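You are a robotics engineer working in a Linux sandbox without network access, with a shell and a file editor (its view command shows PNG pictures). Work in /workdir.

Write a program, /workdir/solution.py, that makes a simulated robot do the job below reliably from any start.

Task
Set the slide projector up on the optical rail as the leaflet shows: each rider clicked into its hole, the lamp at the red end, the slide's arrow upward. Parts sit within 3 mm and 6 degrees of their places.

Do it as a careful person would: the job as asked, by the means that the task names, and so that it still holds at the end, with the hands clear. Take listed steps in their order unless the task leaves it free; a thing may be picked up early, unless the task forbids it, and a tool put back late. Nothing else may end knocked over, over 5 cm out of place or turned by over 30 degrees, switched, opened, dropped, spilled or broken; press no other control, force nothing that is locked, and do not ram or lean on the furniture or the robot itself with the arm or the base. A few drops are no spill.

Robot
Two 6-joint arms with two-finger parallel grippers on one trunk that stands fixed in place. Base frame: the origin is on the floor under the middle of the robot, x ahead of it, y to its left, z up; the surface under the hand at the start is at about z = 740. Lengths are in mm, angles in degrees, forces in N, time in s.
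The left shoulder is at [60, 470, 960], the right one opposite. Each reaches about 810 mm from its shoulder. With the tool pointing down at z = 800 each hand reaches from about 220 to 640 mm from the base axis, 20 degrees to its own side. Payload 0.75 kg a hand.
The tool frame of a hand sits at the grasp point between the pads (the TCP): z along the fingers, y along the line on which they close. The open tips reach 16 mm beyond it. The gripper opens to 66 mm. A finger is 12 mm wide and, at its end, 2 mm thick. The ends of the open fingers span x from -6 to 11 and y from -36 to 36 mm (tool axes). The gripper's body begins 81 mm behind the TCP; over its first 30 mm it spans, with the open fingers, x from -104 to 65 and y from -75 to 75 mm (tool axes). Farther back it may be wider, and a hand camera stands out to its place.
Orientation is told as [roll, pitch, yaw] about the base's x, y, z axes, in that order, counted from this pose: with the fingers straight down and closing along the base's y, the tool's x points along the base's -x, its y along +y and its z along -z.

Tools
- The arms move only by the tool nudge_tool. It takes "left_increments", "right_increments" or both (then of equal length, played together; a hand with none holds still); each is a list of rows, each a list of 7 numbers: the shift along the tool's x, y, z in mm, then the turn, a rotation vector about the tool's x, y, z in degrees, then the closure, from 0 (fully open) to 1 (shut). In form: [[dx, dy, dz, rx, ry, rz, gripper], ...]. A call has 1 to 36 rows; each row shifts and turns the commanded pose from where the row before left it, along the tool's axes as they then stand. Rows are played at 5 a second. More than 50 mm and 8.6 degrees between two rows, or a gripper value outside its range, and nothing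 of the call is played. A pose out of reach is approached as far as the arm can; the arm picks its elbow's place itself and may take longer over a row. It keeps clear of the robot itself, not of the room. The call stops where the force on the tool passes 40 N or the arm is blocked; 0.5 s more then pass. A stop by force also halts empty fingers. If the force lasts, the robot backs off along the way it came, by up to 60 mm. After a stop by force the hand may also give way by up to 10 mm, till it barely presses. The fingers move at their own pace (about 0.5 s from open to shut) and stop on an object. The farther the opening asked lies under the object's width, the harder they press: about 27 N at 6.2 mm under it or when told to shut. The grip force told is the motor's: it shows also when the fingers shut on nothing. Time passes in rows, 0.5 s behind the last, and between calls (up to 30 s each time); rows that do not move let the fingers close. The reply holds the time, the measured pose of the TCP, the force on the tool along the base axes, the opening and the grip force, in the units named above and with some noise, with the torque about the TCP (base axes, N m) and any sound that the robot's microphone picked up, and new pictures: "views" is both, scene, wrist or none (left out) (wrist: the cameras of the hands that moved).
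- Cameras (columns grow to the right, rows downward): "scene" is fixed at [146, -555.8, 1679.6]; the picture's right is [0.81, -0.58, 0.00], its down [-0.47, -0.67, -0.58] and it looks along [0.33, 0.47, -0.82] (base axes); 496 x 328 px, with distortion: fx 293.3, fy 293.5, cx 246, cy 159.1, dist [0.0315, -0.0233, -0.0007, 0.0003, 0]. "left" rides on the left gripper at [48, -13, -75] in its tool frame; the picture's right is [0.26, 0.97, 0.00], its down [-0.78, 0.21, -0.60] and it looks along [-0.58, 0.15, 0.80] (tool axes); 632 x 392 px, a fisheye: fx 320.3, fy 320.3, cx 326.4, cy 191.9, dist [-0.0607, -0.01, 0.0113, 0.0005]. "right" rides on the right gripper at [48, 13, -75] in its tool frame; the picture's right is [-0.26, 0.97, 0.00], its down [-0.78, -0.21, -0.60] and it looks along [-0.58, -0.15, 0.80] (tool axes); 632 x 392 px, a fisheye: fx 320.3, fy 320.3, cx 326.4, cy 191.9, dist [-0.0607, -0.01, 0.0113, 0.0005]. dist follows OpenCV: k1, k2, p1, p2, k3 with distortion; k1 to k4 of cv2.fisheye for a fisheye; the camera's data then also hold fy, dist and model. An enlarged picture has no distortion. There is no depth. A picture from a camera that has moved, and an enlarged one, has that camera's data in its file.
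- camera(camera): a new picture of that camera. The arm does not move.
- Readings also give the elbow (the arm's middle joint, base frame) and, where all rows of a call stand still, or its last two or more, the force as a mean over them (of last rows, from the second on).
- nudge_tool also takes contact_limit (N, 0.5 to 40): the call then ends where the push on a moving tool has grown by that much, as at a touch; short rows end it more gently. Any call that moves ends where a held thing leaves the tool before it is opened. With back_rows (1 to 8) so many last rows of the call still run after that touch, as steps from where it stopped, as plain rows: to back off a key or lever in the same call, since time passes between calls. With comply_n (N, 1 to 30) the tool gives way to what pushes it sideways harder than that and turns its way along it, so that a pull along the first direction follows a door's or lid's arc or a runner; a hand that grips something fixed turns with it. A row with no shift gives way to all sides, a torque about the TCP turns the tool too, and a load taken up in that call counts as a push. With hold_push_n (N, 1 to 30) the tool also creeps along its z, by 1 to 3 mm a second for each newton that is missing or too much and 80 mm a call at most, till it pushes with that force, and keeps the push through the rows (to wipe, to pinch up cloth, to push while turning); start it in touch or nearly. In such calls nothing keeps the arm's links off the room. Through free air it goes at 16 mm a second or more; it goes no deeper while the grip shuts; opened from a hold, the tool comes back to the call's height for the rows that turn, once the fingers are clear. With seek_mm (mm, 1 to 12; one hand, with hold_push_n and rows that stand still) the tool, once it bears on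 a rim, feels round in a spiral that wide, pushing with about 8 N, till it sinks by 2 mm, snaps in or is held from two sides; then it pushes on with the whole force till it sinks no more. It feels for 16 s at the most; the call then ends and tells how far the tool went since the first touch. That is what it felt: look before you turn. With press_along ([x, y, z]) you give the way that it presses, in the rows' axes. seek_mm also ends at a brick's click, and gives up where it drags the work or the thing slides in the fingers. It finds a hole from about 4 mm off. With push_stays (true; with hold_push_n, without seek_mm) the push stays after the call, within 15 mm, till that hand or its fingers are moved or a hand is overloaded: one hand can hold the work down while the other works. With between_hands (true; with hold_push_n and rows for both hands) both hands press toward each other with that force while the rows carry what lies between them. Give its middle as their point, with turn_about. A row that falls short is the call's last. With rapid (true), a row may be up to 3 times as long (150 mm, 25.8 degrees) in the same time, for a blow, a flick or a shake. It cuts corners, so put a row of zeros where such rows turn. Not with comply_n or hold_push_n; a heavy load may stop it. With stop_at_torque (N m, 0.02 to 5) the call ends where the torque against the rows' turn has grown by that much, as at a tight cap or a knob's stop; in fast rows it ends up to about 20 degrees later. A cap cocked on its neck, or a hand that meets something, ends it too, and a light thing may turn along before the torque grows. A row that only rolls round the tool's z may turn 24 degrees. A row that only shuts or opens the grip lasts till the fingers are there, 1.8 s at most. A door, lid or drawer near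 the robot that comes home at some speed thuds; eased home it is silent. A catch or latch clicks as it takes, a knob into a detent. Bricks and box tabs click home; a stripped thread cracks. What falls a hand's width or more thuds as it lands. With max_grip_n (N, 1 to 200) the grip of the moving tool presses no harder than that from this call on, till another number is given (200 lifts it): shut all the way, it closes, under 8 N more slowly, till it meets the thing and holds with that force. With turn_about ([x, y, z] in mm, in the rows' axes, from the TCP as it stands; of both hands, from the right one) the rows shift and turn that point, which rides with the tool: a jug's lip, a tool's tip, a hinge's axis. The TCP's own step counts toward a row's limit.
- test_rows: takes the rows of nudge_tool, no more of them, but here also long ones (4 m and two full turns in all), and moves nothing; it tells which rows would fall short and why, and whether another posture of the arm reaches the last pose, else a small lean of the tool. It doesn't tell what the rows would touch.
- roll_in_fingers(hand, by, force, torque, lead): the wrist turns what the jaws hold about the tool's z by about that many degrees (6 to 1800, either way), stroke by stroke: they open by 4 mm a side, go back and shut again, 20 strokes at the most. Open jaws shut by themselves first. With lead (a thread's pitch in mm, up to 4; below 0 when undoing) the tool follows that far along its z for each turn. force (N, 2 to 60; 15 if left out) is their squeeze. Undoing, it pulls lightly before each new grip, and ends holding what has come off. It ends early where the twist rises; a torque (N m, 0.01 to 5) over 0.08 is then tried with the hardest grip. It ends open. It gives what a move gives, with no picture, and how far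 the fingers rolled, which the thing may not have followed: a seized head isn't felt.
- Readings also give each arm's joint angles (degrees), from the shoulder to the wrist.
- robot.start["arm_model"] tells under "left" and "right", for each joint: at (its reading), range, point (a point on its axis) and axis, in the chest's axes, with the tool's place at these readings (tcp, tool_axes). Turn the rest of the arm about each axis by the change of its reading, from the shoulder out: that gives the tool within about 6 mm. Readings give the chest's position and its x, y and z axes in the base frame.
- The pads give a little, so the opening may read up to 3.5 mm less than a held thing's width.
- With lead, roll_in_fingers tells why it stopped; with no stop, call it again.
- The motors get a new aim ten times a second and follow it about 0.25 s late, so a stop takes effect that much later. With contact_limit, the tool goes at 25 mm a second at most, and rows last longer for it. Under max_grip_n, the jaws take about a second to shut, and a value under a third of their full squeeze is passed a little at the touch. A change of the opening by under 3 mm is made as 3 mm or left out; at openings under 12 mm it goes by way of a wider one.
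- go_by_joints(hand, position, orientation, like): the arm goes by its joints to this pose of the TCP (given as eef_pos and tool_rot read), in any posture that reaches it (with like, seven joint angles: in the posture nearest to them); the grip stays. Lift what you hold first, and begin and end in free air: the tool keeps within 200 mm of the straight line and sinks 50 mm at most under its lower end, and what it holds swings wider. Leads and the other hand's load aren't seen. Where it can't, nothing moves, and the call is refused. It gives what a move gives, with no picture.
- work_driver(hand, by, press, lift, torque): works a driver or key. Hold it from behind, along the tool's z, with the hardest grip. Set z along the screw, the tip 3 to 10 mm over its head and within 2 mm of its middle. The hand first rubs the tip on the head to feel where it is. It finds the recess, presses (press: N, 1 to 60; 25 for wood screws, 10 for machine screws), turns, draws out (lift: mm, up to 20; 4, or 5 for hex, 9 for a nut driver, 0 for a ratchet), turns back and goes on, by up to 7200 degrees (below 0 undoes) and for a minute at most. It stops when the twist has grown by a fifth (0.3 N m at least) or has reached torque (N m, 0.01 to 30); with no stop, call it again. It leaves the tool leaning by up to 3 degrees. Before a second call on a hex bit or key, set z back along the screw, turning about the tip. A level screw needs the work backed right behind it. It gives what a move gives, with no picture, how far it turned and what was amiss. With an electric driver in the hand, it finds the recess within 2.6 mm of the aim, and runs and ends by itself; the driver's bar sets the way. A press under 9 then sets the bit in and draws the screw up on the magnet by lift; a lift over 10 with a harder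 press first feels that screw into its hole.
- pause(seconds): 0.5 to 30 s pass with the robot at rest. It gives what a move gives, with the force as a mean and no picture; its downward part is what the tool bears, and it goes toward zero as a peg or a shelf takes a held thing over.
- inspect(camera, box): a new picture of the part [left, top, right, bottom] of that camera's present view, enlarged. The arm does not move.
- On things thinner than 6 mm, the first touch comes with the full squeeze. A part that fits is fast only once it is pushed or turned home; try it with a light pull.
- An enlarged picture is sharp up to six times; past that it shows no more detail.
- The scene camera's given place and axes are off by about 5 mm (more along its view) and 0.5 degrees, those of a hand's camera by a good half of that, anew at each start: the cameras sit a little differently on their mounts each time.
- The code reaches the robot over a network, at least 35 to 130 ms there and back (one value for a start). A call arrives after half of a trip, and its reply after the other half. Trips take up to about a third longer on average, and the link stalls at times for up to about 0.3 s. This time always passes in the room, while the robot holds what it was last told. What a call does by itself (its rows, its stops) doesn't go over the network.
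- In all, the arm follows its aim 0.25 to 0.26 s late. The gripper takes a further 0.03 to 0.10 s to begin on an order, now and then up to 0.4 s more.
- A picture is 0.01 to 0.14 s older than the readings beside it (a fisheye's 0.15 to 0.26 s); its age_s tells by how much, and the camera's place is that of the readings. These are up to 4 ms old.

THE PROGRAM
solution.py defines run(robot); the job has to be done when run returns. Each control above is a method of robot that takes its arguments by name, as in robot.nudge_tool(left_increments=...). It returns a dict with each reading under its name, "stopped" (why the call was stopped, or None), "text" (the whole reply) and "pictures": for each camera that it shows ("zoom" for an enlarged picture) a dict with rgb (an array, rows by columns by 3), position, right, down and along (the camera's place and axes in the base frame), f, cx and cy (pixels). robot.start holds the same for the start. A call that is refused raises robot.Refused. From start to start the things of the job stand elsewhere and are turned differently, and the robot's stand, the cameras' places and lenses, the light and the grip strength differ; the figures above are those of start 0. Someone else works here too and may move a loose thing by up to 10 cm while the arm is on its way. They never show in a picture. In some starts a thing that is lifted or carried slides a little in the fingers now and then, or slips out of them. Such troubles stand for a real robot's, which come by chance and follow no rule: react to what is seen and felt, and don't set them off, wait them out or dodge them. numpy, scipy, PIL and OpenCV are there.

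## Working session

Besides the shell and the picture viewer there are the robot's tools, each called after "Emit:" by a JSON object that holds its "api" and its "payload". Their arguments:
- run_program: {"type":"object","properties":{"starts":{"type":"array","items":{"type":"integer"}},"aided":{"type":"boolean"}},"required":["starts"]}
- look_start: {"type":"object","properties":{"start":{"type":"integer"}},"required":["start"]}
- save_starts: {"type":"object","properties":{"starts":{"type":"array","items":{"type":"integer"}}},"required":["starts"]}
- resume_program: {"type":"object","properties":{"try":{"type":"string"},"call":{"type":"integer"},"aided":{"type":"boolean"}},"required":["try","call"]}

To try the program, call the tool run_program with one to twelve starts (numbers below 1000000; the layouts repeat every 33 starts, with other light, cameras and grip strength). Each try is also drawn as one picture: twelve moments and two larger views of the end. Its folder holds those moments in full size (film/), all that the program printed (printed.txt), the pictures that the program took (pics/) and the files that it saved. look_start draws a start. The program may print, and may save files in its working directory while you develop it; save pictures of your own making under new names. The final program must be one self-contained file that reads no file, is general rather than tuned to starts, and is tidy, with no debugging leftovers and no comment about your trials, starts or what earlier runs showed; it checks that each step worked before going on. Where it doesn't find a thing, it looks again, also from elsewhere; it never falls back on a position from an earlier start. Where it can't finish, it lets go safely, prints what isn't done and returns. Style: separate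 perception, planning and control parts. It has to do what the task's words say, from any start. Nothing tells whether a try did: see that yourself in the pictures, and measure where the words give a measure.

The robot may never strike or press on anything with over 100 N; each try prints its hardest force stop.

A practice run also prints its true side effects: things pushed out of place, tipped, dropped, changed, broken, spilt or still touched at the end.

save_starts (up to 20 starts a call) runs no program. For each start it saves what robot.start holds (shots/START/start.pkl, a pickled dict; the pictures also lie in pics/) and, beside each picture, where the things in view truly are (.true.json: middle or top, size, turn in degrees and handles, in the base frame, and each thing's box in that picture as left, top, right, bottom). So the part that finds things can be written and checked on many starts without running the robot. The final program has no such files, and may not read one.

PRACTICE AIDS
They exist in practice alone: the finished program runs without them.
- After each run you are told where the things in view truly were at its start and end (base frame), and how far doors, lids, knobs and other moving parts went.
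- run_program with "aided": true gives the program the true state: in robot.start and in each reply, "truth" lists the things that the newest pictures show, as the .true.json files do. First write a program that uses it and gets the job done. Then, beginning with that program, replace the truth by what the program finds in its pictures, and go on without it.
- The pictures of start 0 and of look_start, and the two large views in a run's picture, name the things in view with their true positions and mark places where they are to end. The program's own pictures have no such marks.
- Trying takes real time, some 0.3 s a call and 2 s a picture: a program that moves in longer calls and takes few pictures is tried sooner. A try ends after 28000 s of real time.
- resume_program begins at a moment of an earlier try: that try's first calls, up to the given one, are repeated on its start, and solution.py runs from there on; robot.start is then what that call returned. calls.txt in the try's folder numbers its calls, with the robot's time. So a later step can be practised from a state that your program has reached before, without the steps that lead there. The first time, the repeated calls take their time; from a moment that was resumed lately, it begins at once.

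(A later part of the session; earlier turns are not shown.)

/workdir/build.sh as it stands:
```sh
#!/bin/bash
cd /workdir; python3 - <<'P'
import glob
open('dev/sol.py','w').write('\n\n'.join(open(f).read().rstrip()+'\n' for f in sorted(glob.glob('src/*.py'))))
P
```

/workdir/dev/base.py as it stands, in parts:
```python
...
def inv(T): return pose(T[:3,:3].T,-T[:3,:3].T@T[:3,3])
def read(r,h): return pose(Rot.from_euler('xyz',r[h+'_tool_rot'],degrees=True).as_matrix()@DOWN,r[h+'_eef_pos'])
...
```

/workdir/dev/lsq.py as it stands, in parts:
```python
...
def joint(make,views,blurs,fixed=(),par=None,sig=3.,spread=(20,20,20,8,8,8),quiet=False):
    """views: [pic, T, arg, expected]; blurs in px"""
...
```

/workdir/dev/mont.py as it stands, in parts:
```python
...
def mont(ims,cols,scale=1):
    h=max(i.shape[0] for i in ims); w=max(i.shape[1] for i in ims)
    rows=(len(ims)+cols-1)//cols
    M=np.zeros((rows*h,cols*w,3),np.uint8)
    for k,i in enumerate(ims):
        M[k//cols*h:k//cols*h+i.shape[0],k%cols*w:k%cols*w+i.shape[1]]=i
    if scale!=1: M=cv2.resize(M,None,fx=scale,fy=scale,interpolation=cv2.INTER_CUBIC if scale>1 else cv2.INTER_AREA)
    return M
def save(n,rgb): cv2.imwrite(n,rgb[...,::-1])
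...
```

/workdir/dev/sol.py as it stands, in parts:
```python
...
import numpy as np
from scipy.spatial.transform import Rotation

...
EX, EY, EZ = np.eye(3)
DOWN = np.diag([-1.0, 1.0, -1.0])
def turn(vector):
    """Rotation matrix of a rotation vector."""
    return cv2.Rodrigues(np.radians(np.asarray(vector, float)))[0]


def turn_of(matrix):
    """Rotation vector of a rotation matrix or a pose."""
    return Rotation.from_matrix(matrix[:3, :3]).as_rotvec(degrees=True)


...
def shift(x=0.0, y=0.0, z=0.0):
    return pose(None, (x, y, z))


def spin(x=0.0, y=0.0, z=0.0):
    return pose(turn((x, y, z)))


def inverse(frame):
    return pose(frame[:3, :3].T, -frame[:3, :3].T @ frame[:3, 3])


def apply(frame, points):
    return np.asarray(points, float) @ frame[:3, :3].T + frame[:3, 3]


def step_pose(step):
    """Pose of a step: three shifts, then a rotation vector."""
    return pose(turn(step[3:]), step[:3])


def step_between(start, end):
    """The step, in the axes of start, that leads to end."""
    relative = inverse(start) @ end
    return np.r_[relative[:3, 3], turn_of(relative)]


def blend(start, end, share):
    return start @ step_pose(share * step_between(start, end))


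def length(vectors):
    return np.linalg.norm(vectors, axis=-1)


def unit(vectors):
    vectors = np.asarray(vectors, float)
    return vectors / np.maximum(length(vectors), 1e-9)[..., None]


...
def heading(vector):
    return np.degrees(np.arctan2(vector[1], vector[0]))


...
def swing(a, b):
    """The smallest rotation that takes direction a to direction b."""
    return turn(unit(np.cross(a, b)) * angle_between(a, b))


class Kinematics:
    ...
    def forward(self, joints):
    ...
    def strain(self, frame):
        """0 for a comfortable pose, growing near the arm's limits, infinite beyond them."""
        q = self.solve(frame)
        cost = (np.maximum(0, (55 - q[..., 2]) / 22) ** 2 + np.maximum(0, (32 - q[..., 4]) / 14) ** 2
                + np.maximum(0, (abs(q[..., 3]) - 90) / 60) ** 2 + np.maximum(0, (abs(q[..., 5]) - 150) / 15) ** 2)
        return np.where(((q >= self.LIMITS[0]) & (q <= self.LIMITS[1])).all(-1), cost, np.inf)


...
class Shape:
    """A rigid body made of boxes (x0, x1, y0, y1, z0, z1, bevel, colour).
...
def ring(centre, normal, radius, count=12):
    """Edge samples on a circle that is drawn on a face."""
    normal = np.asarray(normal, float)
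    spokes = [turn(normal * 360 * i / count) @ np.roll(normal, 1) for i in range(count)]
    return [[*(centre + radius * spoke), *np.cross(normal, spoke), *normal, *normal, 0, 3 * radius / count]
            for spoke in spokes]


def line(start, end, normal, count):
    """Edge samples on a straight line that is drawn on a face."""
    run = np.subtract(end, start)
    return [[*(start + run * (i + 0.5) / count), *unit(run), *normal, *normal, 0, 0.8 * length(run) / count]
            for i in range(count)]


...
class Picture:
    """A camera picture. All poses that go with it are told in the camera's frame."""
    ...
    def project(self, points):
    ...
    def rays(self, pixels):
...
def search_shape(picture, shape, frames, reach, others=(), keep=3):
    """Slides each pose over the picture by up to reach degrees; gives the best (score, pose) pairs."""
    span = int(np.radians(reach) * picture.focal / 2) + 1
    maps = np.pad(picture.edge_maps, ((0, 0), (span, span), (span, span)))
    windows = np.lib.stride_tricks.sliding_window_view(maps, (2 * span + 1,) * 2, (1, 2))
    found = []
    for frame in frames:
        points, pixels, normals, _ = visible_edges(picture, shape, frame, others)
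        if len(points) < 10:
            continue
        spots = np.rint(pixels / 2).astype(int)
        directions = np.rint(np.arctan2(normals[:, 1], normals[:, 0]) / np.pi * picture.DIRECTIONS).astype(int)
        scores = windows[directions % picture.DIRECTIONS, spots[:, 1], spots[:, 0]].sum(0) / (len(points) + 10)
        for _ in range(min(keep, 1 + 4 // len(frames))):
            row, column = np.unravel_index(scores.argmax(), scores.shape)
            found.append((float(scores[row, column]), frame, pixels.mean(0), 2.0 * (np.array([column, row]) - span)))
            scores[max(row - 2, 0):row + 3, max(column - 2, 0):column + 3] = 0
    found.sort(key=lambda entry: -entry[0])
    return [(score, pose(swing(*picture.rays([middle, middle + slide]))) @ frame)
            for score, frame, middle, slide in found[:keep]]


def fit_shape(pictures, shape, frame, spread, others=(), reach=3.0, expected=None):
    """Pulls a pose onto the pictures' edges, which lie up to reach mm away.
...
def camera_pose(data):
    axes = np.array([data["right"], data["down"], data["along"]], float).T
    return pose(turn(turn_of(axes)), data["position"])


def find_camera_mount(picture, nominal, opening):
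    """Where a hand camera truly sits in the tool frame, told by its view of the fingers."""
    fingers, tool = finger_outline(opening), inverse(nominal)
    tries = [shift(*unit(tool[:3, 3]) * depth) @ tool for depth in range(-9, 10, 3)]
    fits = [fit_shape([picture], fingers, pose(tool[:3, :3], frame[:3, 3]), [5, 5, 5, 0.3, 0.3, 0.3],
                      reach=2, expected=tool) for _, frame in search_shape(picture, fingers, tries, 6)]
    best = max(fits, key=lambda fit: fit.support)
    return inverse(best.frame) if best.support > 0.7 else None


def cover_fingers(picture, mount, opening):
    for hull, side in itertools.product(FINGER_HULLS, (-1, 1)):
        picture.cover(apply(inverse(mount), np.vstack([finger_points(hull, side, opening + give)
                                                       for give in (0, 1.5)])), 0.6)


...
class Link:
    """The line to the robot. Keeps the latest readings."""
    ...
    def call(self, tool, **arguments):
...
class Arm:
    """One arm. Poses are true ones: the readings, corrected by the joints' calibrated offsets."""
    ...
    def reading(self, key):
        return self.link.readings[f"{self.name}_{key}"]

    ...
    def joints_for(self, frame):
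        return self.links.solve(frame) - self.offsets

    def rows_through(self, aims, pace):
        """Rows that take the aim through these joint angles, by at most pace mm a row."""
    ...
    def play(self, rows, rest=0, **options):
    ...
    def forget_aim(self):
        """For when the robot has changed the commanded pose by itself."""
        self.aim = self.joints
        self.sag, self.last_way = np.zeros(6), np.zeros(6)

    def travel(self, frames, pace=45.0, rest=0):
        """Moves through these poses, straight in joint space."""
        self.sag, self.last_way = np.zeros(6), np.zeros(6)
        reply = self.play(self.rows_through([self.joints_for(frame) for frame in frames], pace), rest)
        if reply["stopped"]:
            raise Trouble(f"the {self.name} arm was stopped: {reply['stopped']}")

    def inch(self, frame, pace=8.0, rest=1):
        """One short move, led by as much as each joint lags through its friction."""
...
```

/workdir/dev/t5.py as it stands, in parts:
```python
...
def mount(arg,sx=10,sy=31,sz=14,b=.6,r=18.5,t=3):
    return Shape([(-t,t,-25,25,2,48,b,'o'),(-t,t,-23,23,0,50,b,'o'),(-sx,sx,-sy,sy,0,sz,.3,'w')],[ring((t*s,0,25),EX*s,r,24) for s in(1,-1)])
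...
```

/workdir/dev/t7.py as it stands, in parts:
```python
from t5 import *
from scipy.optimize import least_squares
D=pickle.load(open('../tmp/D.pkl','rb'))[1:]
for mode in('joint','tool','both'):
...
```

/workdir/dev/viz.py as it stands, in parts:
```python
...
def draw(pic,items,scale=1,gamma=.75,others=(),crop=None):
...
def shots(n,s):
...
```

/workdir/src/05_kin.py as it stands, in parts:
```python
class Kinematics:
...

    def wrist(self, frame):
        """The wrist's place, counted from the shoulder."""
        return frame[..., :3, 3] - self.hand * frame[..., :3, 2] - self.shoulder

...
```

```bash
cd /workdir
cat > src/12_kit.py <<'E'
def block(x, y, z0, z1, bevel, colour, at=0.0):
    """A box that is centred on the z axis, or lies off it along x."""
    return (at - x, at + x, -y, y, z0, z1, bevel, colour)


def collar(x, y, hole_x, hole_y, z0, z1, bevel, colour):
    """Four boxes around a hole."""
    return [(*span, z0, z1, bevel, colour) for span in (
        (-x, x, hole_y, y), (-x, x, -y, -hole_y), (hole_x, x, -hole_y, hole_y), (-x, -hole_x, -hole_y, hole_y))]


def slot_frame(at):
    """The bar and the two grooved posts that take a mount."""
    boxes = [block(7, 30, 34, 42, 0.5, "black", at)]
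    for side in (-1, 1):
        boxes.append((at - 7, at + 7, *sorted((25.3 * side, 30 * side)), 42, 76, 0.5, "black"))
        boxes += [(at + x0, at + x1, *sorted((21 * side, 25.3 * side)), 42, 75, 0, "black")
                  for x0, x1 in ((-7, -3.35), (3.35, 7))]
    return boxes


HOLES = (-134.5, -69.5, -17.5, 45.5, 143.5)
PEG = [block(5, 5, 2.2, 34, 0, "steel"), block(3.8, 3.8, 0, 2.2, 0, "steel")]
RAIL_SHAPE = Shape(
    [(-164.5, -160, -15, 15, 12, 34, 0, "red"), (-160, 164.5, -15, 15, 12, 34, 0, "steel")]
    + [block(16, 60, 0, 12, 2.2, "black", at) for at in (-119.5, 120.5)],
    [ring((x, 0, 34), EZ, 2.8, 8) for x in HOLES], spacing=7)
RIDER_SHAPE = Shape(
    collar(16, 22, 5.2, 5.2, 18, 38, 0.5, "grey") + [block(16, 22, 12, 18, 0.5, "grey")]
    + [(-16, 16, y0, y1, 1, 12, 0, "grey") for y0, y1 in ((-22, -15.3), (15.3, 22))])
HOLDER_SHAPE = Shape(slot_frame(0) + PEG)
LAMP_SHAPE = Shape(slot_frame(21) + PEG + [block(20, 25, 34, 92, 3, "green", -6)], [ring((14.2, 0, 67), EX, 16, 20)])
SCREEN_SHAPE = Shape([block(6, 14, 34, 46, 0.7, "black"), block(2, 45, 40, 112, 0.7, "white")] + PEG)
MOUNT_SHAPE = Shape([block(3, 25, 2, 48, 0.5, "tint"), block(3, 23, 0, 50, 0.5, "tint")],
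                    [ring((3 * side, 0, 25), EX * side, 18.7, 20) for side in (-1, 1)])
SOCKET_SHAPE = Shape(collar(14, 14, 5.3, 5.3, 0, 18, 0.3, "wood"))
STAND_SHAPE = Shape([block(11, 31.4, 0, 14, 0.3, "wood")])
E
./build.sh; cd dev; cat > t11.py <<'E'
from viz import *
A=[p for p in shots(5,0) if p.zoom]; B=[p for p in shots(7,3) if p.zoom]
ims=[(255*(p.rgb/255)**.7).astype(np.uint8)[::-1,::-1] for p in [A[2],A[6],A[8],A[10]]+B[-4:]]
save('../tmp/a.png',mont(ims,4,.75))
E
python3 t11.py
```

```text
(no output)
```

View /workdir/tmp/a.png

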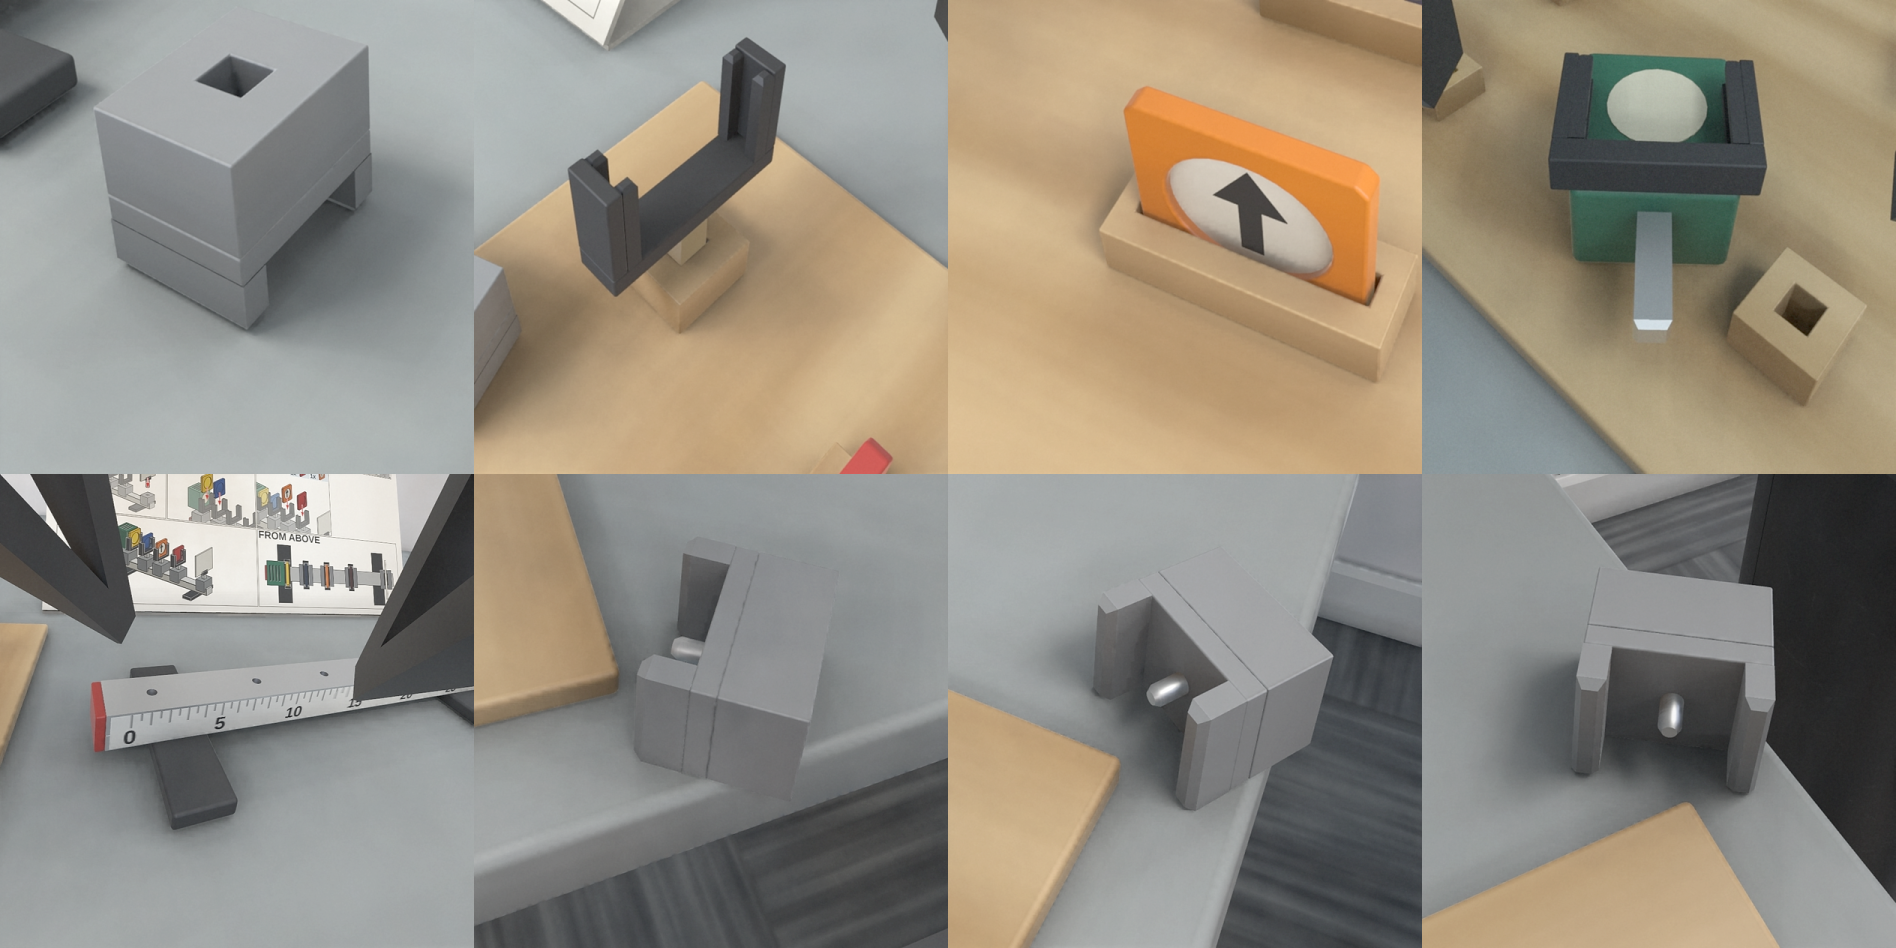

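```bash
cd /workdir; python3 - <<'E'
import re
s=open('src/12_kit.py').read()
s=s.replace('''    + [(-16, 16, y0, y1, 1, 12, 0, "grey") for y0, y1 in ((-22, -15.3), (15.3, 22))])''','''    + [(-16, 16, y0, y1, 2, 12, 0, "grey") for y0, y1 in ((-22, -15.3), (15.3, 22))],
    [line((16 * side, -20, 18), (16 * side, 20, 18), EX * side, 7) for side in (-1, 1)]
    + [line((-14, 22 * side, z), (14, 22 * side, z), EY * side, 5) for side in (-1, 1) for z in (12, 18)])''')
open('src/12_kit.py','w').write(s)
s=open('src/00_head.py').read()
s=s.replace('''def blend(''','''def spread_at(frame, deviations):
    """Covariance of a step in the axes of frame, given the deviations of a step of the body that carries it."""
    carry = np.kron(np.eye(2), frame[:3, :3].T)
    carry[:3, 3:] = frame[:3, :3].T @ np.radians(np.cross(np.eye(3), frame[:3, 3])).T
    return carry @ np.diag(np.square(deviations)) @ carry.T


def blend(''')
open('src/00_head.py','w').write(s)
E
cat > src/25_eye.py <<'E'
class View(Picture):
    """A picture of a hand camera, with the arm's posture at that moment."""

    def __init__(self, data, eye):
        super().__init__(data)
        self.eye, self.joints = eye, eye.arm.joints
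        cover_fingers(self, eye.mount, eye.arm.opening)

    @property
    def camera(self):
        return self.eye.arm.links.forward(self.joints + self.eye.arm.offsets) @ self.eye.mount

    def match(self, shape, frame, spread, others=()):
        """Fits a shape that is expected at this pose; poses are told in the base frame."""
        camera = self.camera
        back = inverse(camera)
        expected, others = back @ frame, [(other, back @ other_frame) for other, other_frame in others]
        spread = np.diag(np.square(spread)) if np.ndim(spread) == 1 else spread
        middle = apply(expected, shape.middle)
        aside = (np.eye(3) - np.outer(unit(middle), unit(middle))) @ expected[:3, :3] @ np.hstack(
            [np.eye(3), np.radians(np.cross(np.eye(3), shape.middle)).T])
        gain = spread @ aside.T @ np.linalg.inv(aside @ spread @ aside.T + 0.1 * np.eye(3))
        scale = np.repeat([1, np.radians(shape.radius)], 3)
        sizes, ways = np.linalg.eigh((spread - gain @ aside @ spread) * np.outer(scale, scale))
        counts = [min(int(np.sqrt(size) * 250 / length(middle)), most) for size, most in zip(sizes[4:], (1, 4))]
        tries = [expected @ step_pose(ways[:, 4:] @ (np.sqrt(sizes[4:]) * steps * 2.5 / np.add(counts, 0.7)) / scale)
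                 for steps in itertools.product(*(range(-count, count + 1) for count in counts))]
        reach = np.degrees(np.arctan2(2.2 * np.sqrt(np.trace(aside @ spread @ aside.T)), length(middle)))
        starts = [expected]
        for _, tried, slide in search_shape(self, shape, tries, min(reach, 12), others):
            spot = apply(tried, shape.middle)
            starts.append(tried @ step_pose(gain @ (slide @ spot - spot)))
        fits = [fit_shape([self], shape, start, spread, others, length(middle) / 70, expected) for start in starts]
        steps = [step_between(expected, fit.frame) for fit in fits]
        best = fits[np.argmax([fit.support * fit.count / (fit.count + 6) - 0.003 * step @ np.linalg.solve(spread, step)
                               for fit, step in zip(fits, steps)])]
        best.frame = camera @ best.frame
        return best


class Eye:
    """The camera on one hand."""

    def __init__(self, arm):
        self.arm = arm
        data = arm.link.robot.start["pictures"][arm.name]
        self.lens = Picture(data)
        nominal = inverse(arm.read_pose) @ camera_pose(data)
        found = find_camera_mount(self.lens, nominal, arm.opening)
        self.mount = nominal if found is None else found

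    @property
    def pose(self):
        return self.arm.pose @ self.mount

    def glance(self):
        return View(self.arm.link.call("camera", camera=self.arm.name)["pictures"][self.arm.name], self)

    def study(self, points, margin):
        """An enlarged picture of these points with a margin in mm."""
        seen = apply(inverse(self.pose), np.reshape(points, (-1, 3)))
        pixels = np.clip(self.lens.project(seen), 0, self.lens.size)
        half = np.ptp(pixels, axis=0).max() / 2 + margin * self.lens.focal / length(seen).mean()
        half = np.clip(half, 50, self.lens.size.min() / 2)
        middle = np.clip((pixels.min(0) + pixels.max(0)) / 2, half, self.lens.size - half)
        box = np.rint([*(middle - half), *(middle + half)]).astype(int).tolist()
        return View(self.arm.link.call("inspect", camera=self.arm.name, box=box)["pictures"]["zoom"], self)


class Landmark:
    """Something that stands level and still, a known height above the table."""

    def __init__(self, frame, level):
        self.place = np.array([*frame[:2, 3], heading(frame[:3, 0])])
        self.level = level

    def frame(self, table, place=None):
        x, y, yaw = self.place if place is None else place
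        return pose(turn(EZ * yaw), (x, y, table + self.level))


class Calibration:
    """Finds the joints' offsets and the table's height from sightings of landmarks."""

    OFFSET_SPREAD = np.array([1.5, 1, 1, 3, 3, 3])
    CAMERA_SPREAD = [0.6, 0.6, 0.6, 0.2, 0.2, 0.2]
    TABLE, TABLE_SPREAD = 740.0, 2.0

    def __init__(self, arms):
        self.arms, self.sightings, self.table = arms, [], self.TABLE

    def add(self, view, landmark, fit):
        seen = inverse(view.camera) @ fit.frame
        spread = 4 * np.linalg.inv(fit.information + 0.01 * np.eye(6)) + spread_at(seen, self.CAMERA_SPREAD)
        self.sightings.append((view.eye, view.joints, landmark, seen, np.linalg.inv(np.linalg.cholesky(spread))))

    def solve(self):
        landmarks = list(dict.fromkeys(sighting[2] for sighting in self.sightings))

        def split(values):
            return (dict(zip(self.arms, values[:12].reshape(2, 6))), values[12],
                    dict(zip(landmarks, values[13:].reshape(-1, 3))))

        def misses(values):
            offsets, table, places = split(values)
            rows = [values[:12] / np.tile(self.OFFSET_SPREAD, 2), [(table - self.TABLE) / self.TABLE_SPREAD]]
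            for eye, joints, landmark, seen, weight in self.sightings:
                camera = eye.arm.links.forward(joints + offsets[eye.arm]) @ eye.mount
                miss = weight @ step_between(camera @ seen, landmark.frame(table, places[landmark]))
                rows.append(miss / (1 + miss @ miss / 30) ** 0.25)
            return np.concatenate(rows)

        start = np.concatenate([*(arm.offsets for arm in self.arms), [self.table], *(mark.place for mark in landmarks)])
        offsets, self.table, places = split(least_squares(misses, start, max_nfev=12, ftol=1e-3).x)
        for arm in self.arms:
            arm.offsets = offsets[arm]
        for landmark in landmarks:
            landmark.place = places[landmark]
E
python3 - <<'E'
s=open('/workdir/src/00_head.py').read()
s=s.replace("from scipy.spatial.transform","from scipy.optimize import least_squares\nfrom scipy.spatial.transform")
open('/workdir/src/00_head.py','w').write(s)
s=open('/workdir/src/20_picture.py').read()
s=s.replace('''    """Slides each pose over the picture by up to reach degrees; gives the best (score, pose) pairs."""''','''    """Slides each pose over the picture by up to reach degrees.

    Gives the best matches: score, pose tried, and the slide as a rotation about the camera.
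    """''')
s=s.replace('''    return [(score, pose(swing(*picture.rays([middle, middle + slide]))) @ frame)
''','''    return [(score, frame, swing(*picture.rays([middle, middle + slide])))
''')
s=s.replace('''pose(tool[:3, :3], frame[:3, 3]), [5, 5, 5, 0.3, 0.3, 0.3],
                      reach=2, expected=tool) for _, frame in''','''pose(tool[:3, :3], slide @ frame[:3, 3]), [5, 5, 5, 0.3, 0.3, 0.3],
                      reach=2, expected=tool) for _, frame, slide in''')
open('/workdir/src/20_picture.py','w').write(s)
E
./build.sh
cat > dev/ex.py <<'E'
from sol import *
from viz import draw,save
import time,pickle
np.set_printoptions(precision=2,suppress=True,linewidth=170)
PAD=np.array([3.3,0,12.]); N=[0]
def W(x,y,z,a): return pose(turn([0,0,a]),[x,y,z])
def show(v,items,tag=''):
    N[0]+=1; B=inverse(v.camera); save(f'v{N[0]:02d}_{tag}.png',draw(v,[(s,B@T) for s,T in items],others='all')[::-1,::-1])
def view_pose(eye,X,d,yaw,tilt=0):
    R=turn([0,0,yaw])@turn([0,-tilt,0])@DOWN
    return pose(R,np.array(X,float)-R@(eye.mount[:3,3]+unit([-.2,.05*eye.arm.side,.97])*d))
def grasp(p,yaw,tilt): return pose(turn([0,0,yaw])@turn([0,-tilt,0])@DOWN,p)@shift(*-PAD)
def calibrate(a,eye,arms,R):
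    cal=Calibration(arms); lm=Landmark(R,0); az=heading(R[:3,3]-a.links.shoulder)
    for k,(roll,t,d) in enumerate([(0,20,330),(70,20,330),(-70,20,330),(-20,5,200),(30,35,260)]):
        Rr=turn([0,0,az])@turn([0,-t,0])@turn([0,0,roll])@DOWN
        T=pose(Rr,R[:3,3]+[0,0,20]-Rr@(eye.mount[:3,3]+unit([-.2,.05*a.side,.97])*d))
        a.travel([T],rest=1); v=eye.glance()
        F=lm.frame(cal.table); sp=spread_at(inverse(v.camera)@F,[4,4,4,3,3,3] if k<3 else [2,2,2,1,1,1])
        f=v.match(RAIL_SHAPE,F,sp); show(v,[(RAIL_SHAPE,f.frame)],'cal')
        if f.support>.55: cal.add(v,lm,f); cal.solve()
        print('cal',round(f.support,2),f.count,step_between(F,f.frame),a.offsets,round(cal.table,1),a.links.strain(T))
    return lm.frame(cal.table)
def snd(r): return [l for l in r['text'].split('\n') if not l.startswith(('left_','right_','time','chest','truth'))]
def settle(a,T,tip,tol=1.,n=6):
    for i in range(n):
        a.inch(T); e=apply(a.pose,tip)-apply(T,tip)
        if length(e[:2])<tol and abs(e[2])<2: break
    print('  settle',i+1,e); return e
def grip(a,w,**k):
    a.closure=1-w/66; return a.play([],2,**k)
def pick(a,eye,shape,F,G,w,others=()):
    a.closure=1-min(66,w+24)/66
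    a.travel([shift(z=120)@F@G,F@G@shift(z=-45)],rest=1)
    v=eye.study(apply(F,shape.corners),20); f=v.match(shape,F,[8,8,2,.6,.6,4],[(o,F) for o in others]); show(v,[(shape,f.frame)],'pre'); print('pre',round(f.support,2),f.count,step_between(F,f.frame)); F=f.frame
    a.inch(F@G@shift(z=-25),15); a.inch(F@G@shift(z=-8),15); settle(a,F@G,PAD,1.5,3)
    r=grip(a,0); print('grip',a.opening,a.reading('grasp_force')); H=inverse(a.pose)@F
    a.travel([shift(z=40)@F@G],10);a.travel([shift(z=120)@F@G],rest=1)
    return held(a,eye,shape,H)
def held(a,eye,shape,H,v=None):
    F=a.pose@H; v=v or eye.study(apply(F,shape.corners),6)
    f=v.match(shape,F,spread_at(shift(*-PAD)@H,[1.5,1.5,1.5,1.5,3,1.5])); show(v,[(shape,f.frame)],'held'); H2=inverse(a.pose)@f.frame
    print('held',round(f.support,2),f.count,step_between(H,H2),'sd',np.sqrt(np.diag(np.linalg.inv(f.information+1e-4*np.eye(6))))); return H2
E
cat > solution.py <<'E'
import sys; sys.path.insert(0,'/workdir/dev')
from ex import *
def run(robot):
    link=Link(robot); arms=[Arm(link,'left'),Arm(link,'right')]; a=arms[1]; eye=Eye(a)
    arms[0].travel([pose(DOWN,[330,470,1050])])
    R=calibrate(a,eye,arms,W(476,-41,740,-86)); D=R@inverse(W(476,-41,740,-86))
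    for F,hole,mode in ((W(326,-154,740,24),4,0),(W(461,-300,749,51),3,1)):
        H=pick(a,eye,RIDER_SHAPE,D@F,grasp([0,0,26],0,15),44)
        goal=lambda z:R@shift(HOLES[hole],0,22+z)@spin(z=180)@inverse(H)
        a.travel([goal(100),goal(35)],rest=1)
        for z in (20,16):
            a.inch(goal(z)); v=eye.glance(); H=held(a,eye,RIDER_SHAPE,H,v)
            f=v.match(RAIL_SHAPE,R,[2,2,1.5,.5,.5,1],[(RIDER_SHAPE,a.pose@H)]); show(v,[(RAIL_SHAPE,f.frame),(RIDER_SHAPE,a.pose@H)],'rail'); S=shift(HOLES[hole],0,34)
            print('rail',round(f.support,2),f.count,step_between(R@S,f.frame@S)); R=f.frame
            v=eye.study(apply(a.pose@H,RIDER_SHAPE.corners),35); H=held(a,eye,RIDER_SHAPE,H,v)
            f=v.match(RAIL_SHAPE,R,[2,2,1.5,.5,.5,1],[(RIDER_SHAPE,a.pose@H)]); show(v,[(RAIL_SHAPE,f.frame),(RIDER_SHAPE,a.pose@H)],'rail')
            print('rail z',round(f.support,2),f.count,step_between(R@S,f.frame@S)); R=f.frame
        settle(a,goal(14),H[:3,3])
        def st(t,r): print(t,step_between(goal(0)@H,a.pose@H),a.reading('ft_force'),r['time_s'],r['stopped'],snd(r))
        if mode==0:
            for z in (10,6,3,0,-4,-8,-12,-16,-20):
                r=a.play(a.rows_through([a.links.solve(shift(z=-4)@a.links.forward(a.aim))],5)); st(z,r)
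        else:
            for n in (8,15,25):
                r=a.play([],5,hold_push_n=n,press_along=(a.pose[:3,:3].T@-EZ).tolist()); st(n,r)
            a.forget_aim()
        print(r.keys())
        H=held(a,eye,RIDER_SHAPE,H); st('end',r)
        a.inch(a.pose); grip(a,66); a.travel([a.pose@shift(z=-50)],rest=1); eye.glance()
E
```

```text
(no output)
```

Emit:
{"api": "run_program", "payload": {"starts": [3], "aided": true}}

```text
start 3: the program ran to its end; ended at 81 s after 74 calls; force stops 1, the hardest at 42 N; side effects: none; picture: runs/011_start3/film.png
truly, at the start (base frame, mm): optical rail middle [476.0, -41.0, 757.0], turned -86.0 degrees; green lamp house middle [742.0, 441.0, 767.0], turned 46.0 degrees; black mount holder middle [542.0, 210.0, 787.0], turned -93.0 degrees; black mount holder middle [546.0, 285.0, 787.0], turned -93.0 degrees; black mount holder middle [553.0, -277.0, 787.0], turned -90.0 degrees; white screen middle [538.0, -432.0, 805.0], turned -90.0 degrees; yellow filter middle [550.0, 365.0, 774.0], turned -93.0 degrees; blue condenser lens middle [363.0, -432.0, 774.0], turned -90.0 degrees; orange arrow slide middle [363.0, -352.0, 774.0], turned -90.0 degrees; red projection lens middle [513.0, -352.0, 774.0], turned -90.0 degrees; grey rider middle [268.0, 149.0, 756.0], turned 51.0 degrees; grey rider middle [397.0, 232.0, 768.0], turned -61.0 degrees; grey rider middle [324.0, 307.0, 768.0], turned -116.0 degrees; grey rider middle [326.0, -154.0, 759.0], turned -156.0 degrees; grey rider middle [461.0, -300.0, 768.0], turned 51.0 degrees; left optics parts board middle [446.0, 291.0, 753.0], turned -93.0 degrees
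truly, at the end (base frame, mm): optical rail middle [476.0, -40.0, 757.0], turned -86.0 degrees; green lamp house middle [742.0, 441.0, 767.0], turned 46.0 degrees; black mount holder middle [542.0, 210.0, 787.0], turned -93.0 degrees; black mount holder middle [546.0, 285.0, 787.0], turned -93.0 degrees; black mount holder middle [553.0, -277.0, 787.0], turned -90.0 degrees; white screen middle [538.0, -432.0, 805.0], turned -90.0 degrees; yellow filter middle [550.0, 365.0, 774.0], turned -93.0 degrees; blue condenser lens middle [363.0, -432.0, 774.0], turned -90.0 degrees; orange arrow slide middle [363.0, -352.0, 774.0], turned -90.0 degrees; red projection lens middle [513.0, -352.0, 774.0], turned -90.0 degrees; grey rider middle [268.0, 149.0, 756.0], turned 51.0 degrees; grey rider middle [397.0, 232.0, 768.0], turned -61.0 degrees; grey rider middle [324.0, 307.0, 768.0], turned -116.0 degrees; grey rider middle [487.0, -183.0, 784.0], turned -87.0 degrees; grey rider middle [480.0, -85.0, 785.0], turned 94.0 degrees; optics leaflet middle [730.0, -44.0, 873.0], turned -90.0 degrees
.8] 46.5 stopped in row 1 (right hand): the force on the tool passed its limit at 42 N (the readings are from after the stop); the commanded pose is now the measured one ["right joints allow a turn about the tool's z of: [250.0, -90.0]", 'stops so far: 1, the hardest at 42 N', 'stopped in row 1 (right hand): the force on the tool passed its limit at 42 N (the readings are from after the stop); the commanded pose is now the measured one']
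pre 0.91 80 [ 1.47 -1.5  -0.19  0.25 -0.14  0.25]
  settle 1 [-0.53 -0.48  0.39]
grip 43.6 28.9
held 0.92 65 [ 0.39 -0.09  0.09 -0.26  0.66 -0.08] sd [0.1  0.1  0.09 0.18 0.13 0.22]
held 0.83 63 [-0.24 -0.17 -0.12 -0.14  0.28  0.03] sd [0.22 0.22 0.19 0.39 0.31 0.52]
rail 0.87 112 [ 0.05 -1.   -0.05  0.08 -0.18  0.03]
held 0.9 64 [ 0.19  0.13  0.06  0.12 -0.21 -0.07] sd [0.18 0.17 0.16 0.33 0.28 0.4 ]
rail z 0.92 119 [-0.27  0.07  0.18 -0.05  0.14  0.04]
held 0.8 62 [-0.18 -0.14 -0.07 -0.14  0.19  0.18] sd [0.23 0.24 0.2  0.41 0.31 0.57]
rail 0.88 110 [ 0.25  0.02  0.28  0.02 -0.09 -0.04]
held 0.91 65 [ 0.16  0.18  0.12  0.19 -0.27 -0.03] sd [0.18 0.17 0.16 0.33 0.27 0.4 ]
rail z 0.91 116 [-0.07 -0.05 -0.18  0.01  0.13  0.06]
  settle 5 [-0.3   0.11 -1.65]
8 [ 1.01 -0.21  6.32 -0.33 -0.12 -0.11] [-2.5, -3.2, 7.4] 73.9 None ["right joints allow a turn about the tool's z of: [240.0, -110.0]", 'stops so far: 1, the hardest at 42 N']
15 [ 1.42 -0.47  3.93 -0.22 -0.41 -0.39] [-7.0, -7.7, 16.6] 75.5 None ["right joints allow a turn about the tool's z of: [240.0, -110.0]", 'stops so far: 1, the hardest at 42 N']
25 [ 2.91 -0.86  2.53 -0.21 -0.71 -0.69] [-13.3, -13.1, 25.1] 77.0 None ["right joints allow a turn about the tool's z of: [240.0, -100.0]", 'stops so far: 1, the hardest at 42 N']
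dict_keys(['stopped', 'text', 'time_s', 'left_eef_pos', 'left_tool_rot', 'left_ft_force', 'left_mean force', 'left_moment', 'left_grip_width', 'left_grasp_force', 'left_joint angles', 'left_elbow', 'right_eef_pos', 'right_tool_rot', 'right_ft_force', 'right_mean force', 'right_moment', 'right_grip_width', 'right_grasp_force', 'right_joint angles', 'right_elbow', "right joints allow a turn about the tool's z of", 'chest position', 'chest axes', 'stops so far', 'truth', 'pictures'])
held 0.83 66 [-2.79  0.41  0.69  0.69  5.37  0.17] sd [0.11 0.1  0.08 0.19 0.16 0.24]
end [ 0.11 -0.42  3.18  0.52  4.65 -0.52] [-13.3, -13.1, 25.1] 77.0 None ["right joints allow a turn about the tool's z of: [240.0, -100.0]", 'stops so far: 1, the hardest at 42 N']
```

```bash
cd /workdir; cut -c1-130 runs/011_start3/printed.txt | head -32; cat > dev/mv.py <<'E'
import sys,glob; from mont import *
n=int(sys.argv[1]); pats=sys.argv[2].split(','); sc=float(sys.argv[3]) if len(sys.argv)>3 else .7; cols=int(sys.argv[4]) if len(sys.argv)>4 else 4
F=[f for p in pats for f in sorted(glob.glob(f'/workdir/runs/{n:03d}_*/{p}*')) if f.endswith(('png','jpg'))]; print([f.split('/')[-1] for f in F])
ims=[cv2.imread(f) for f in F]
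for i,f in zip(ims,F): cv2.putText(i,f.split('/')[-1][:-4],(5,22),0,.7,(0,255,255),2)
cv2.imwrite('/workdir/tmp/a.png',mont(ims,min(cols,len(ims)),sc))
E
cd dev; python3 mv.py 11 v07,v11,v16,v27 .7
```

```text
cal 0.9 239 [-7.88  2.36  4.54  2.36 -0.1   3.06] [ 0.   -0.02  0.04  1.42  1.55  0.47] 739.9 0.0
cal 0.8 196 [ 1.34  0.3   0.75 -0.22 -0.16 -0.08] [-0.   -0.03  0.07  1.25  1.48  0.9 ] 739.9 0.0
cal 0.87 177 [-0.28 -0.72  0.64  0.15  0.26  0.17] [ 0.   -0.05  0.09  1.41  1.55  0.47] 739.9 0.0
cal 0.86 259 [ 0.78  1.83  1.11 -0.28  0.5   0.3 ] [-0.    0.24 -0.26  0.65  1.55  2.35] 739.7 0.59898335719342
cal 0.81 186 [ 1.06  1.1  -0.68  0.44 -0.32 -0.32] [-0.    0.25 -0.26  0.46  1.51  3.11] 739.7 0.5891814193107395
pre 0.86 80 [ 1.38 -0.17 -0.05  0.18 -0.03 -0.77]
  settle 1 [ 0.39  0.47 -0.01]
grip 43.4 28.6
held 0.87 66 [ 1.29  0.62  0.04  0.25  0.55 -0.14] sd [0.1  0.1  0.09 0.19 0.14 0.22]
held 0.87 63 [-0.19 -0.09 -0.03 -0.11 -0.48 -0.1 ] sd [0.21 0.21 0.2  0.38 0.29 0.52]
rail 0.84 194 [-0.78  2.1  -0.5  -0.29 -0.03  0.17]
held 0.87 64 [ 0.22  0.04  0.09 -0.02 -0.15 -0.19] sd [0.17 0.18 0.17 0.33 0.25 0.4 ]
rail z 0.86 196 [ 0.05 -0.24  0.17  0.08  0.04  0.  ]
held 0.87 63 [-0.27 -0.08 -0.07 -0.06  0.21  0.14] sd [0.21 0.21 0.2  0.38 0.28 0.51]
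rail 0.86 194 [ 0.37  0.7  -0.2  -0.23 -0.12  0.  ]
held 0.92 65 [ 0.32  0.08  0.05  0.05 -0.24 -0.12] sd [0.17 0.17 0.16 0.32 0.24 0.4 ]
rail z 0.88 197 [-0.06 -0.22  0.24 -0.03  0.07 -0.  ]
  settle 4 [-0.38 -0.92 -0.3 ]
10 [-0.23 -0.12 11.49  0.17  0.07 -0.19] [-3.3, -3.5, 1.7] 40.1 None ["right joints allow a turn about the tool's z of: [250.0, -9
6 [ 1.25 -0.21  8.58  0.08 -0.03 -0.22] [-4.9, -4.2, 5.9] 40.9 None ["right joints allow a turn about the tool's z of: [250.0, -90
3 [ 1.04 -0.5   6.48  0.08 -0.03 -0.22] [-4.2, -3.2, 6.4] 41.6 None ["right joints allow a turn about the tool's z of: [250.0, -90
0 [ 1.11 -0.61  4.98  0.08 -0.14 -0.32] [-6.2, -3.7, 12.5] 42.4 None ["right joints allow a turn about the tool's z of: [250.0, -9
-4 [ 1.1  -0.51  3.98  0.09 -0.23 -0.53] [-7.6, -6.1, 15.2] 43.1 None ["right joints allow a turn about the tool's z of: [250.0, -
-8 [ 1.42 -0.85  3.29  0.2  -0.43 -0.6 ] [-12.3, -9.1, 21.8] 43.9 None ["right joints allow a turn about the tool's z of: [250.0, 
-12 [ 2.39 -0.98  2.47  0.11 -0.54 -0.83] [-13.4, -10.8, 25.6] 44.6 None ["right joints allow a turn about the tool's z of: [250.0
-16 [ 3.35 -0.95  0.18  0.12 -0.74 -0.72] [-15.2, -11.1, 29.2] 45.4 None ["right joints allow a turn about the tool's z of: [250.0
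-20 [ 3.34 -0.67  0.49  0.22 -0.84 -0.7 ] [-0.5, -1.6, 4.8] 46.5 stopped in row 1 (right hand): the force on the tool passed its l
dict_keys(['stopped', 'text', 'time_s', 'left_eef_pos', 'left_tool_rot', 'left_ft_force', 'left_moment', 'left_grip_width', 'left_
held 0.76 65 [-3.6   0.13  2.4   0.08  5.98 -0.26] sd [0.12 0.09 0.08 0.18 0.23 0.23]
end [-0.29 -0.5   2.84  0.33  5.14 -0.94] [-0.5, -1.6, 4.8] 46.5 stopped in row 1 (right hand): the force on the tool passed its l
pre 0.91 80 [ 1.47 -1.5  -0.19  0.25 -0.14  0.25]
  settle 1 [-0.53 -0.48  0.39]
['v07_held.png', 'v11_rail.png', 'v16_held.png', 'v27_held.png']
```

View /workdir/tmp/a.png

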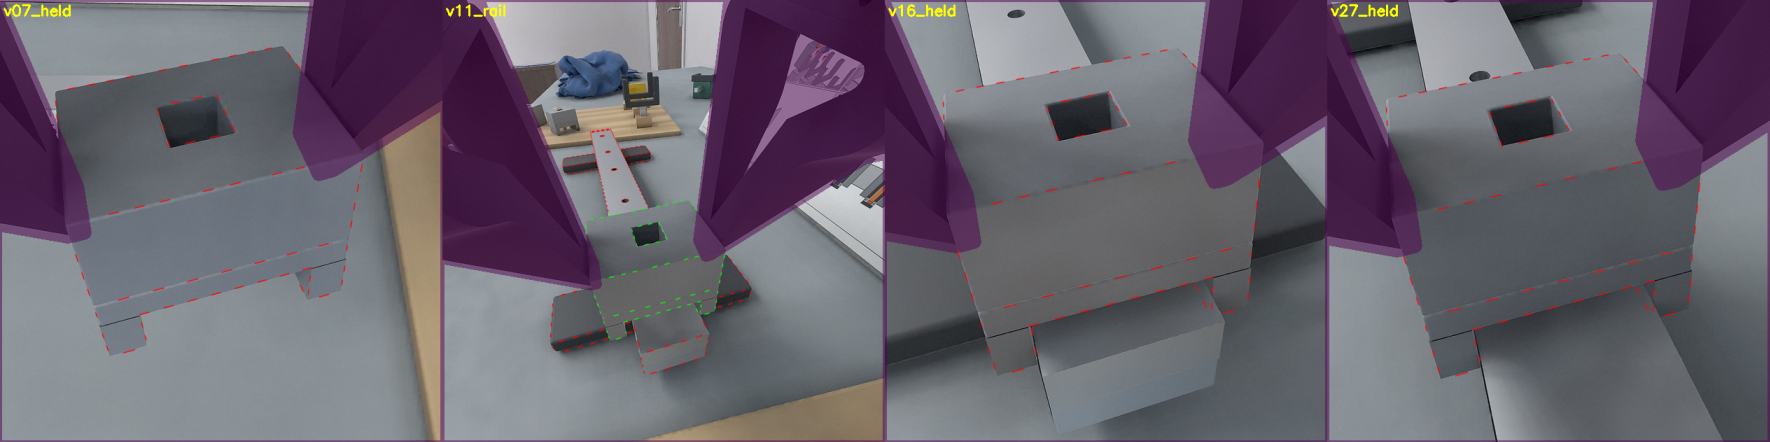

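```bash
cd /workdir; python3 - <<'E'
s=open('/workdir/src/05_kin.py').read()
s=s.replace('''    def wrist(''','''    def jacobian(self, joints, point=(0, 0, 0)):
        """How a point of the tool shifts and turns (base axes) for a degree of each joint."""
        here, *probes = self.forward(joints + 0.01 * np.vstack([np.zeros(6), np.eye(6)]))
        return 100 * np.array([[*(apply(probe, point) - apply(here, point)), *turn_of(probe @ inverse(here))]
                               for probe in probes]).T

    def wrist(''')
open('/workdir/src/05_kin.py','w').write(s)
E
./build.sh; cat > solution.py <<'E'
import sys; sys.path.insert(0,'/workdir/dev')
from ex import *
def run(robot):
    link=Link(robot); a=Arm(link,'right'); rng=np.random.default_rng(0); L=[]
    X=[t for t in robot.start['truth'] if 'blue' in t['name']][0]['centre']
    for yaw,tilt in ((0,20),(90,20)):
        a.closure=.7; T=grasp([X[0]+70,X[1]-30,749],yaw,tilt)
        a.travel([shift(z=200)@T,shift(z=20)@T]); a.travel([shift(z=-2)@T],8); q0=a.aim.copy(); dq=a.joints_for(shift(z=-12)@T)-q0
        for i in range(16):
            r=a.play(a.rows_through([q0+dq*rng.uniform(0,1.3)+rng.uniform(-1,1,6)*[.5,.7,.7,1.5,1.5,1.5]],10),2)
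            if r['stopped']: print('stop'); continue
            J=a.links.jacobian(a.joints); tau=-(np.degrees(J[:3]).T@a.reading('mean force')/1000+J[3:].T@a.reading('moment'))
            L.append(np.r_[a.aim-a.joints,tau])
        a.travel([shift(z=200)@T])
    L=np.array(L); pickle.dump(L,open('log.pkl','wb'))
    for j in range(6):
        p=np.polyfit(L[:,j],L[:,6+j],1); print(j,'Nm/deg',p,'res',np.std(np.polyval(p,L[:,j])-L[:,6+j]).round(2),'range',L[:,j].min().round(2),L[:,j].max().round(2))
E
```

```text
(no output)
```

Emit:
{"api": "run_program", "payload": {"starts": [3,0], "aided": true}}

```text
start 3: the program ran to its end; ended at 54 s after 38 calls; force stops 6, the hardest at 48 N; side effects: none; picture: runs/012_start3/film.png
truly, at the start (base frame, mm): optical rail middle [476.0, -41.0, 757.0], turned -86.0 degrees; green lamp house middle [742.0, 441.0, 767.0], turned 46.0 degrees; black mount holder middle [542.0, 210.0, 787.0], turned -93.0 degrees; black mount holder middle [546.0, 285.0, 787.0], turned -93.0 degrees; black mount holder middle [553.0, -277.0, 787.0], turned -90.0 degrees; white screen middle [538.0, -432.0, 805.0], turned -90.0 degrees; yellow filter middle [550.0, 365.0, 774.0], turned -93.0 degrees; blue condenser lens middle [363.0, -432.0, 774.0], turned -90.0 degrees; orange arrow slide middle [363.0, -352.0, 774.0], turned -90.0 degrees; red projection lens middle [513.0, -352.0, 774.0], turned -90.0 degrees; grey rider middle [268.0, 149.0, 756.0], turned 51.0 degrees; grey rider middle [397.0, 232.0, 768.0], turned -61.0 degrees; grey rider middle [324.0, 307.0, 768.0], turned -116.0 degrees; grey rider middle [326.0, -154.0, 759.0], turned -156.0 degrees; grey rider middle [461.0, -300.0,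 768.0], turned 51.0 degrees; left optics parts board middle [446.0, 291.0, 753.0], turned -93.0 degrees
truly, at the end (base frame, mm): optical rail middle [476.0, -41.0, 757.0], turned -86.0 degrees; green lamp house middle [742.0, 441.0, 767.0], turned 46.0 degrees; black mount holder middle [542.0, 210.0, 787.0], turned -93.0 degrees; black mount holder middle [546.0, 285.0, 787.0], turned -93.0 degrees; black mount holder middle [566.0, -277.0, 787.0], turned -89.0 degrees; white screen middle [553.0, -432.0, 805.0], turned -89.0 degrees; yellow filter middle [550.0, 365.0, 774.0], turned -93.0 degrees; blue condenser lens middle [378.0, -434.0, 774.0], turned -89.0 degrees; orange arrow slide middle [377.0, -354.0, 774.0], turned -89.0 degrees; red projection lens middle [527.0, -352.0, 774.0], turned -89.0 degrees; grey rider middle [268.0, 149.0, 756.0], turned 51.0 degrees; grey rider middle [397.0, 232.0, 768.0], turned -61.0 degrees; grey rider middle [324.0, 307.0, 768.0], turned -116.0 degrees; grey rider middle [326.0, -154.0, 759.0], turned -156.0 degrees; grey rider middle [474.0, -301.0, 768.0], turned 52.0 degrees; right optics parts board middle [467.0, -353.0, 753.0], turned -89.0 degrees
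stop
stop
stop
stop
stop
stop
0 Nm/deg [ 0.64 -0.13] res 0.27 range -0.58 0.6
1 Nm/deg [2.83 3.59] res 1.25 range 0.57 2.73
2 Nm/deg [3.7  1.09] res 0.7 range -0.41 1.3
3 Nm/deg [ 0.01 -0.49] res 0.56 range -7.72 2.22
4 Nm/deg [ 1.78 -0.26] res 0.61 range -1.4 1.23
5 Nm/deg [ 0.02 -0.02] res 0.09 range -2.05 7.18

start 0: the program ran to its end; ended at 54 s after 38 calls; force stops 4, the hardest at 52 N; side effects: none; picture: runs/012_start0/film.png
truly, at the start (base frame, mm): optical rail middle [425.0, -17.0, 757.0], turned -151.0 degrees; green lamp house middle [451.0, 409.0, 776.0], turned 137.0 degrees; black mount holder middle [584.0, 272.0, 787.0], turned -85.0 degrees; black mount holder middle [578.0, 347.0, 787.0], turned -85.0 degrees; black mount holder middle [572.0, -329.0, 787.0], turned -92.0 degrees; white screen middle [552.0, -484.0, 805.0], turned -92.0 degrees; yellow filter middle [571.0, 426.0, 774.0], turned -85.0 degrees; blue condenser lens middle [377.0, -477.0, 774.0], turned -92.0 degrees; orange arrow slide middle [380.0, -397.0, 774.0], turned -92.0 degrees; red projection lens middle [530.0, -403.0, 774.0], turned -92.0 degrees; grey rider middle [407.0, 201.0, 763.0], turned -172.0 degrees; grey rider middle [546.0, 208.0, 763.0], turned 41.0 degrees; grey rider middle [402.0, 266.0, 768.0], turned -153.0 degrees; grey rider middle [378.0, -188.0, 759.0], turned -62.0 degrees; grey rider middle [505.0, -295.0, 768.0], turned -161.0 degrees; left optics parts board middle [478.0, 338.0, 753.0], turned -85.0 degrees
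truly, at the end (base frame, mm): optical rail middle [425.0, -17.0, 757.0], turned -151.0 degrees; green lamp house middle [451.0, 409.0, 776.0], turned 137.0 degrees; black mount holder middle [584.0, 272.0, 787.0], turned -85.0 degrees; black mount holder middle [578.0, 347.0, 787.0], turned -85.0 degrees; black mount holder middle [590.0, -328.0, 787.0], turned -91.0 degrees; white screen middle [571.0, -483.0, 805.0], turned -91.0 degrees; yellow filter middle [571.0, 426.0, 774.0], turned -85.0 degrees; blue condenser lens middle [396.0, -479.0, 774.0], turned -91.0 degrees; orange arrow slide middle [398.0, -399.0, 774.0], turned -91.0 degrees; red projection lens middle [548.0, -402.0, 774.0], turned -91.0 degrees; grey rider middle [407.0, 201.0, 763.0], turned -172.0 degrees; grey rider middle [546.0, 208.0, 763.0], turned 41.0 degrees; grey rider middle [402.0, 266.0, 768.0], turned -153.0 degrees; grey rider middle [378.0, -188.0, 759.0], turned -62.0 degrees; grey rider middle [522.0, -295.0, 768.0], turned -160.0 degrees; right optics parts board middle [488.0, -401.0, 753.0], turned -91.0 degrees
stop
stop
stop
stop
0 Nm/deg [1.7  0.51] res 0.45 range -1.03 0.1
1 Nm/deg [2.52 4.22] res 1.15 range 0.94 3.4
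2 Nm/deg [3.66 1.14] res 0.73 range -0.57 1.54
3 Nm/deg [-0.18 -1.36] res 0.34 range -9.49 -0.08
4 Nm/deg [ 1.48 -0.03] res 0.83 range -1.2 0.98
5 Nm/deg [ 0.02 -0.09] res 0.07 range -0.91 9.08
```

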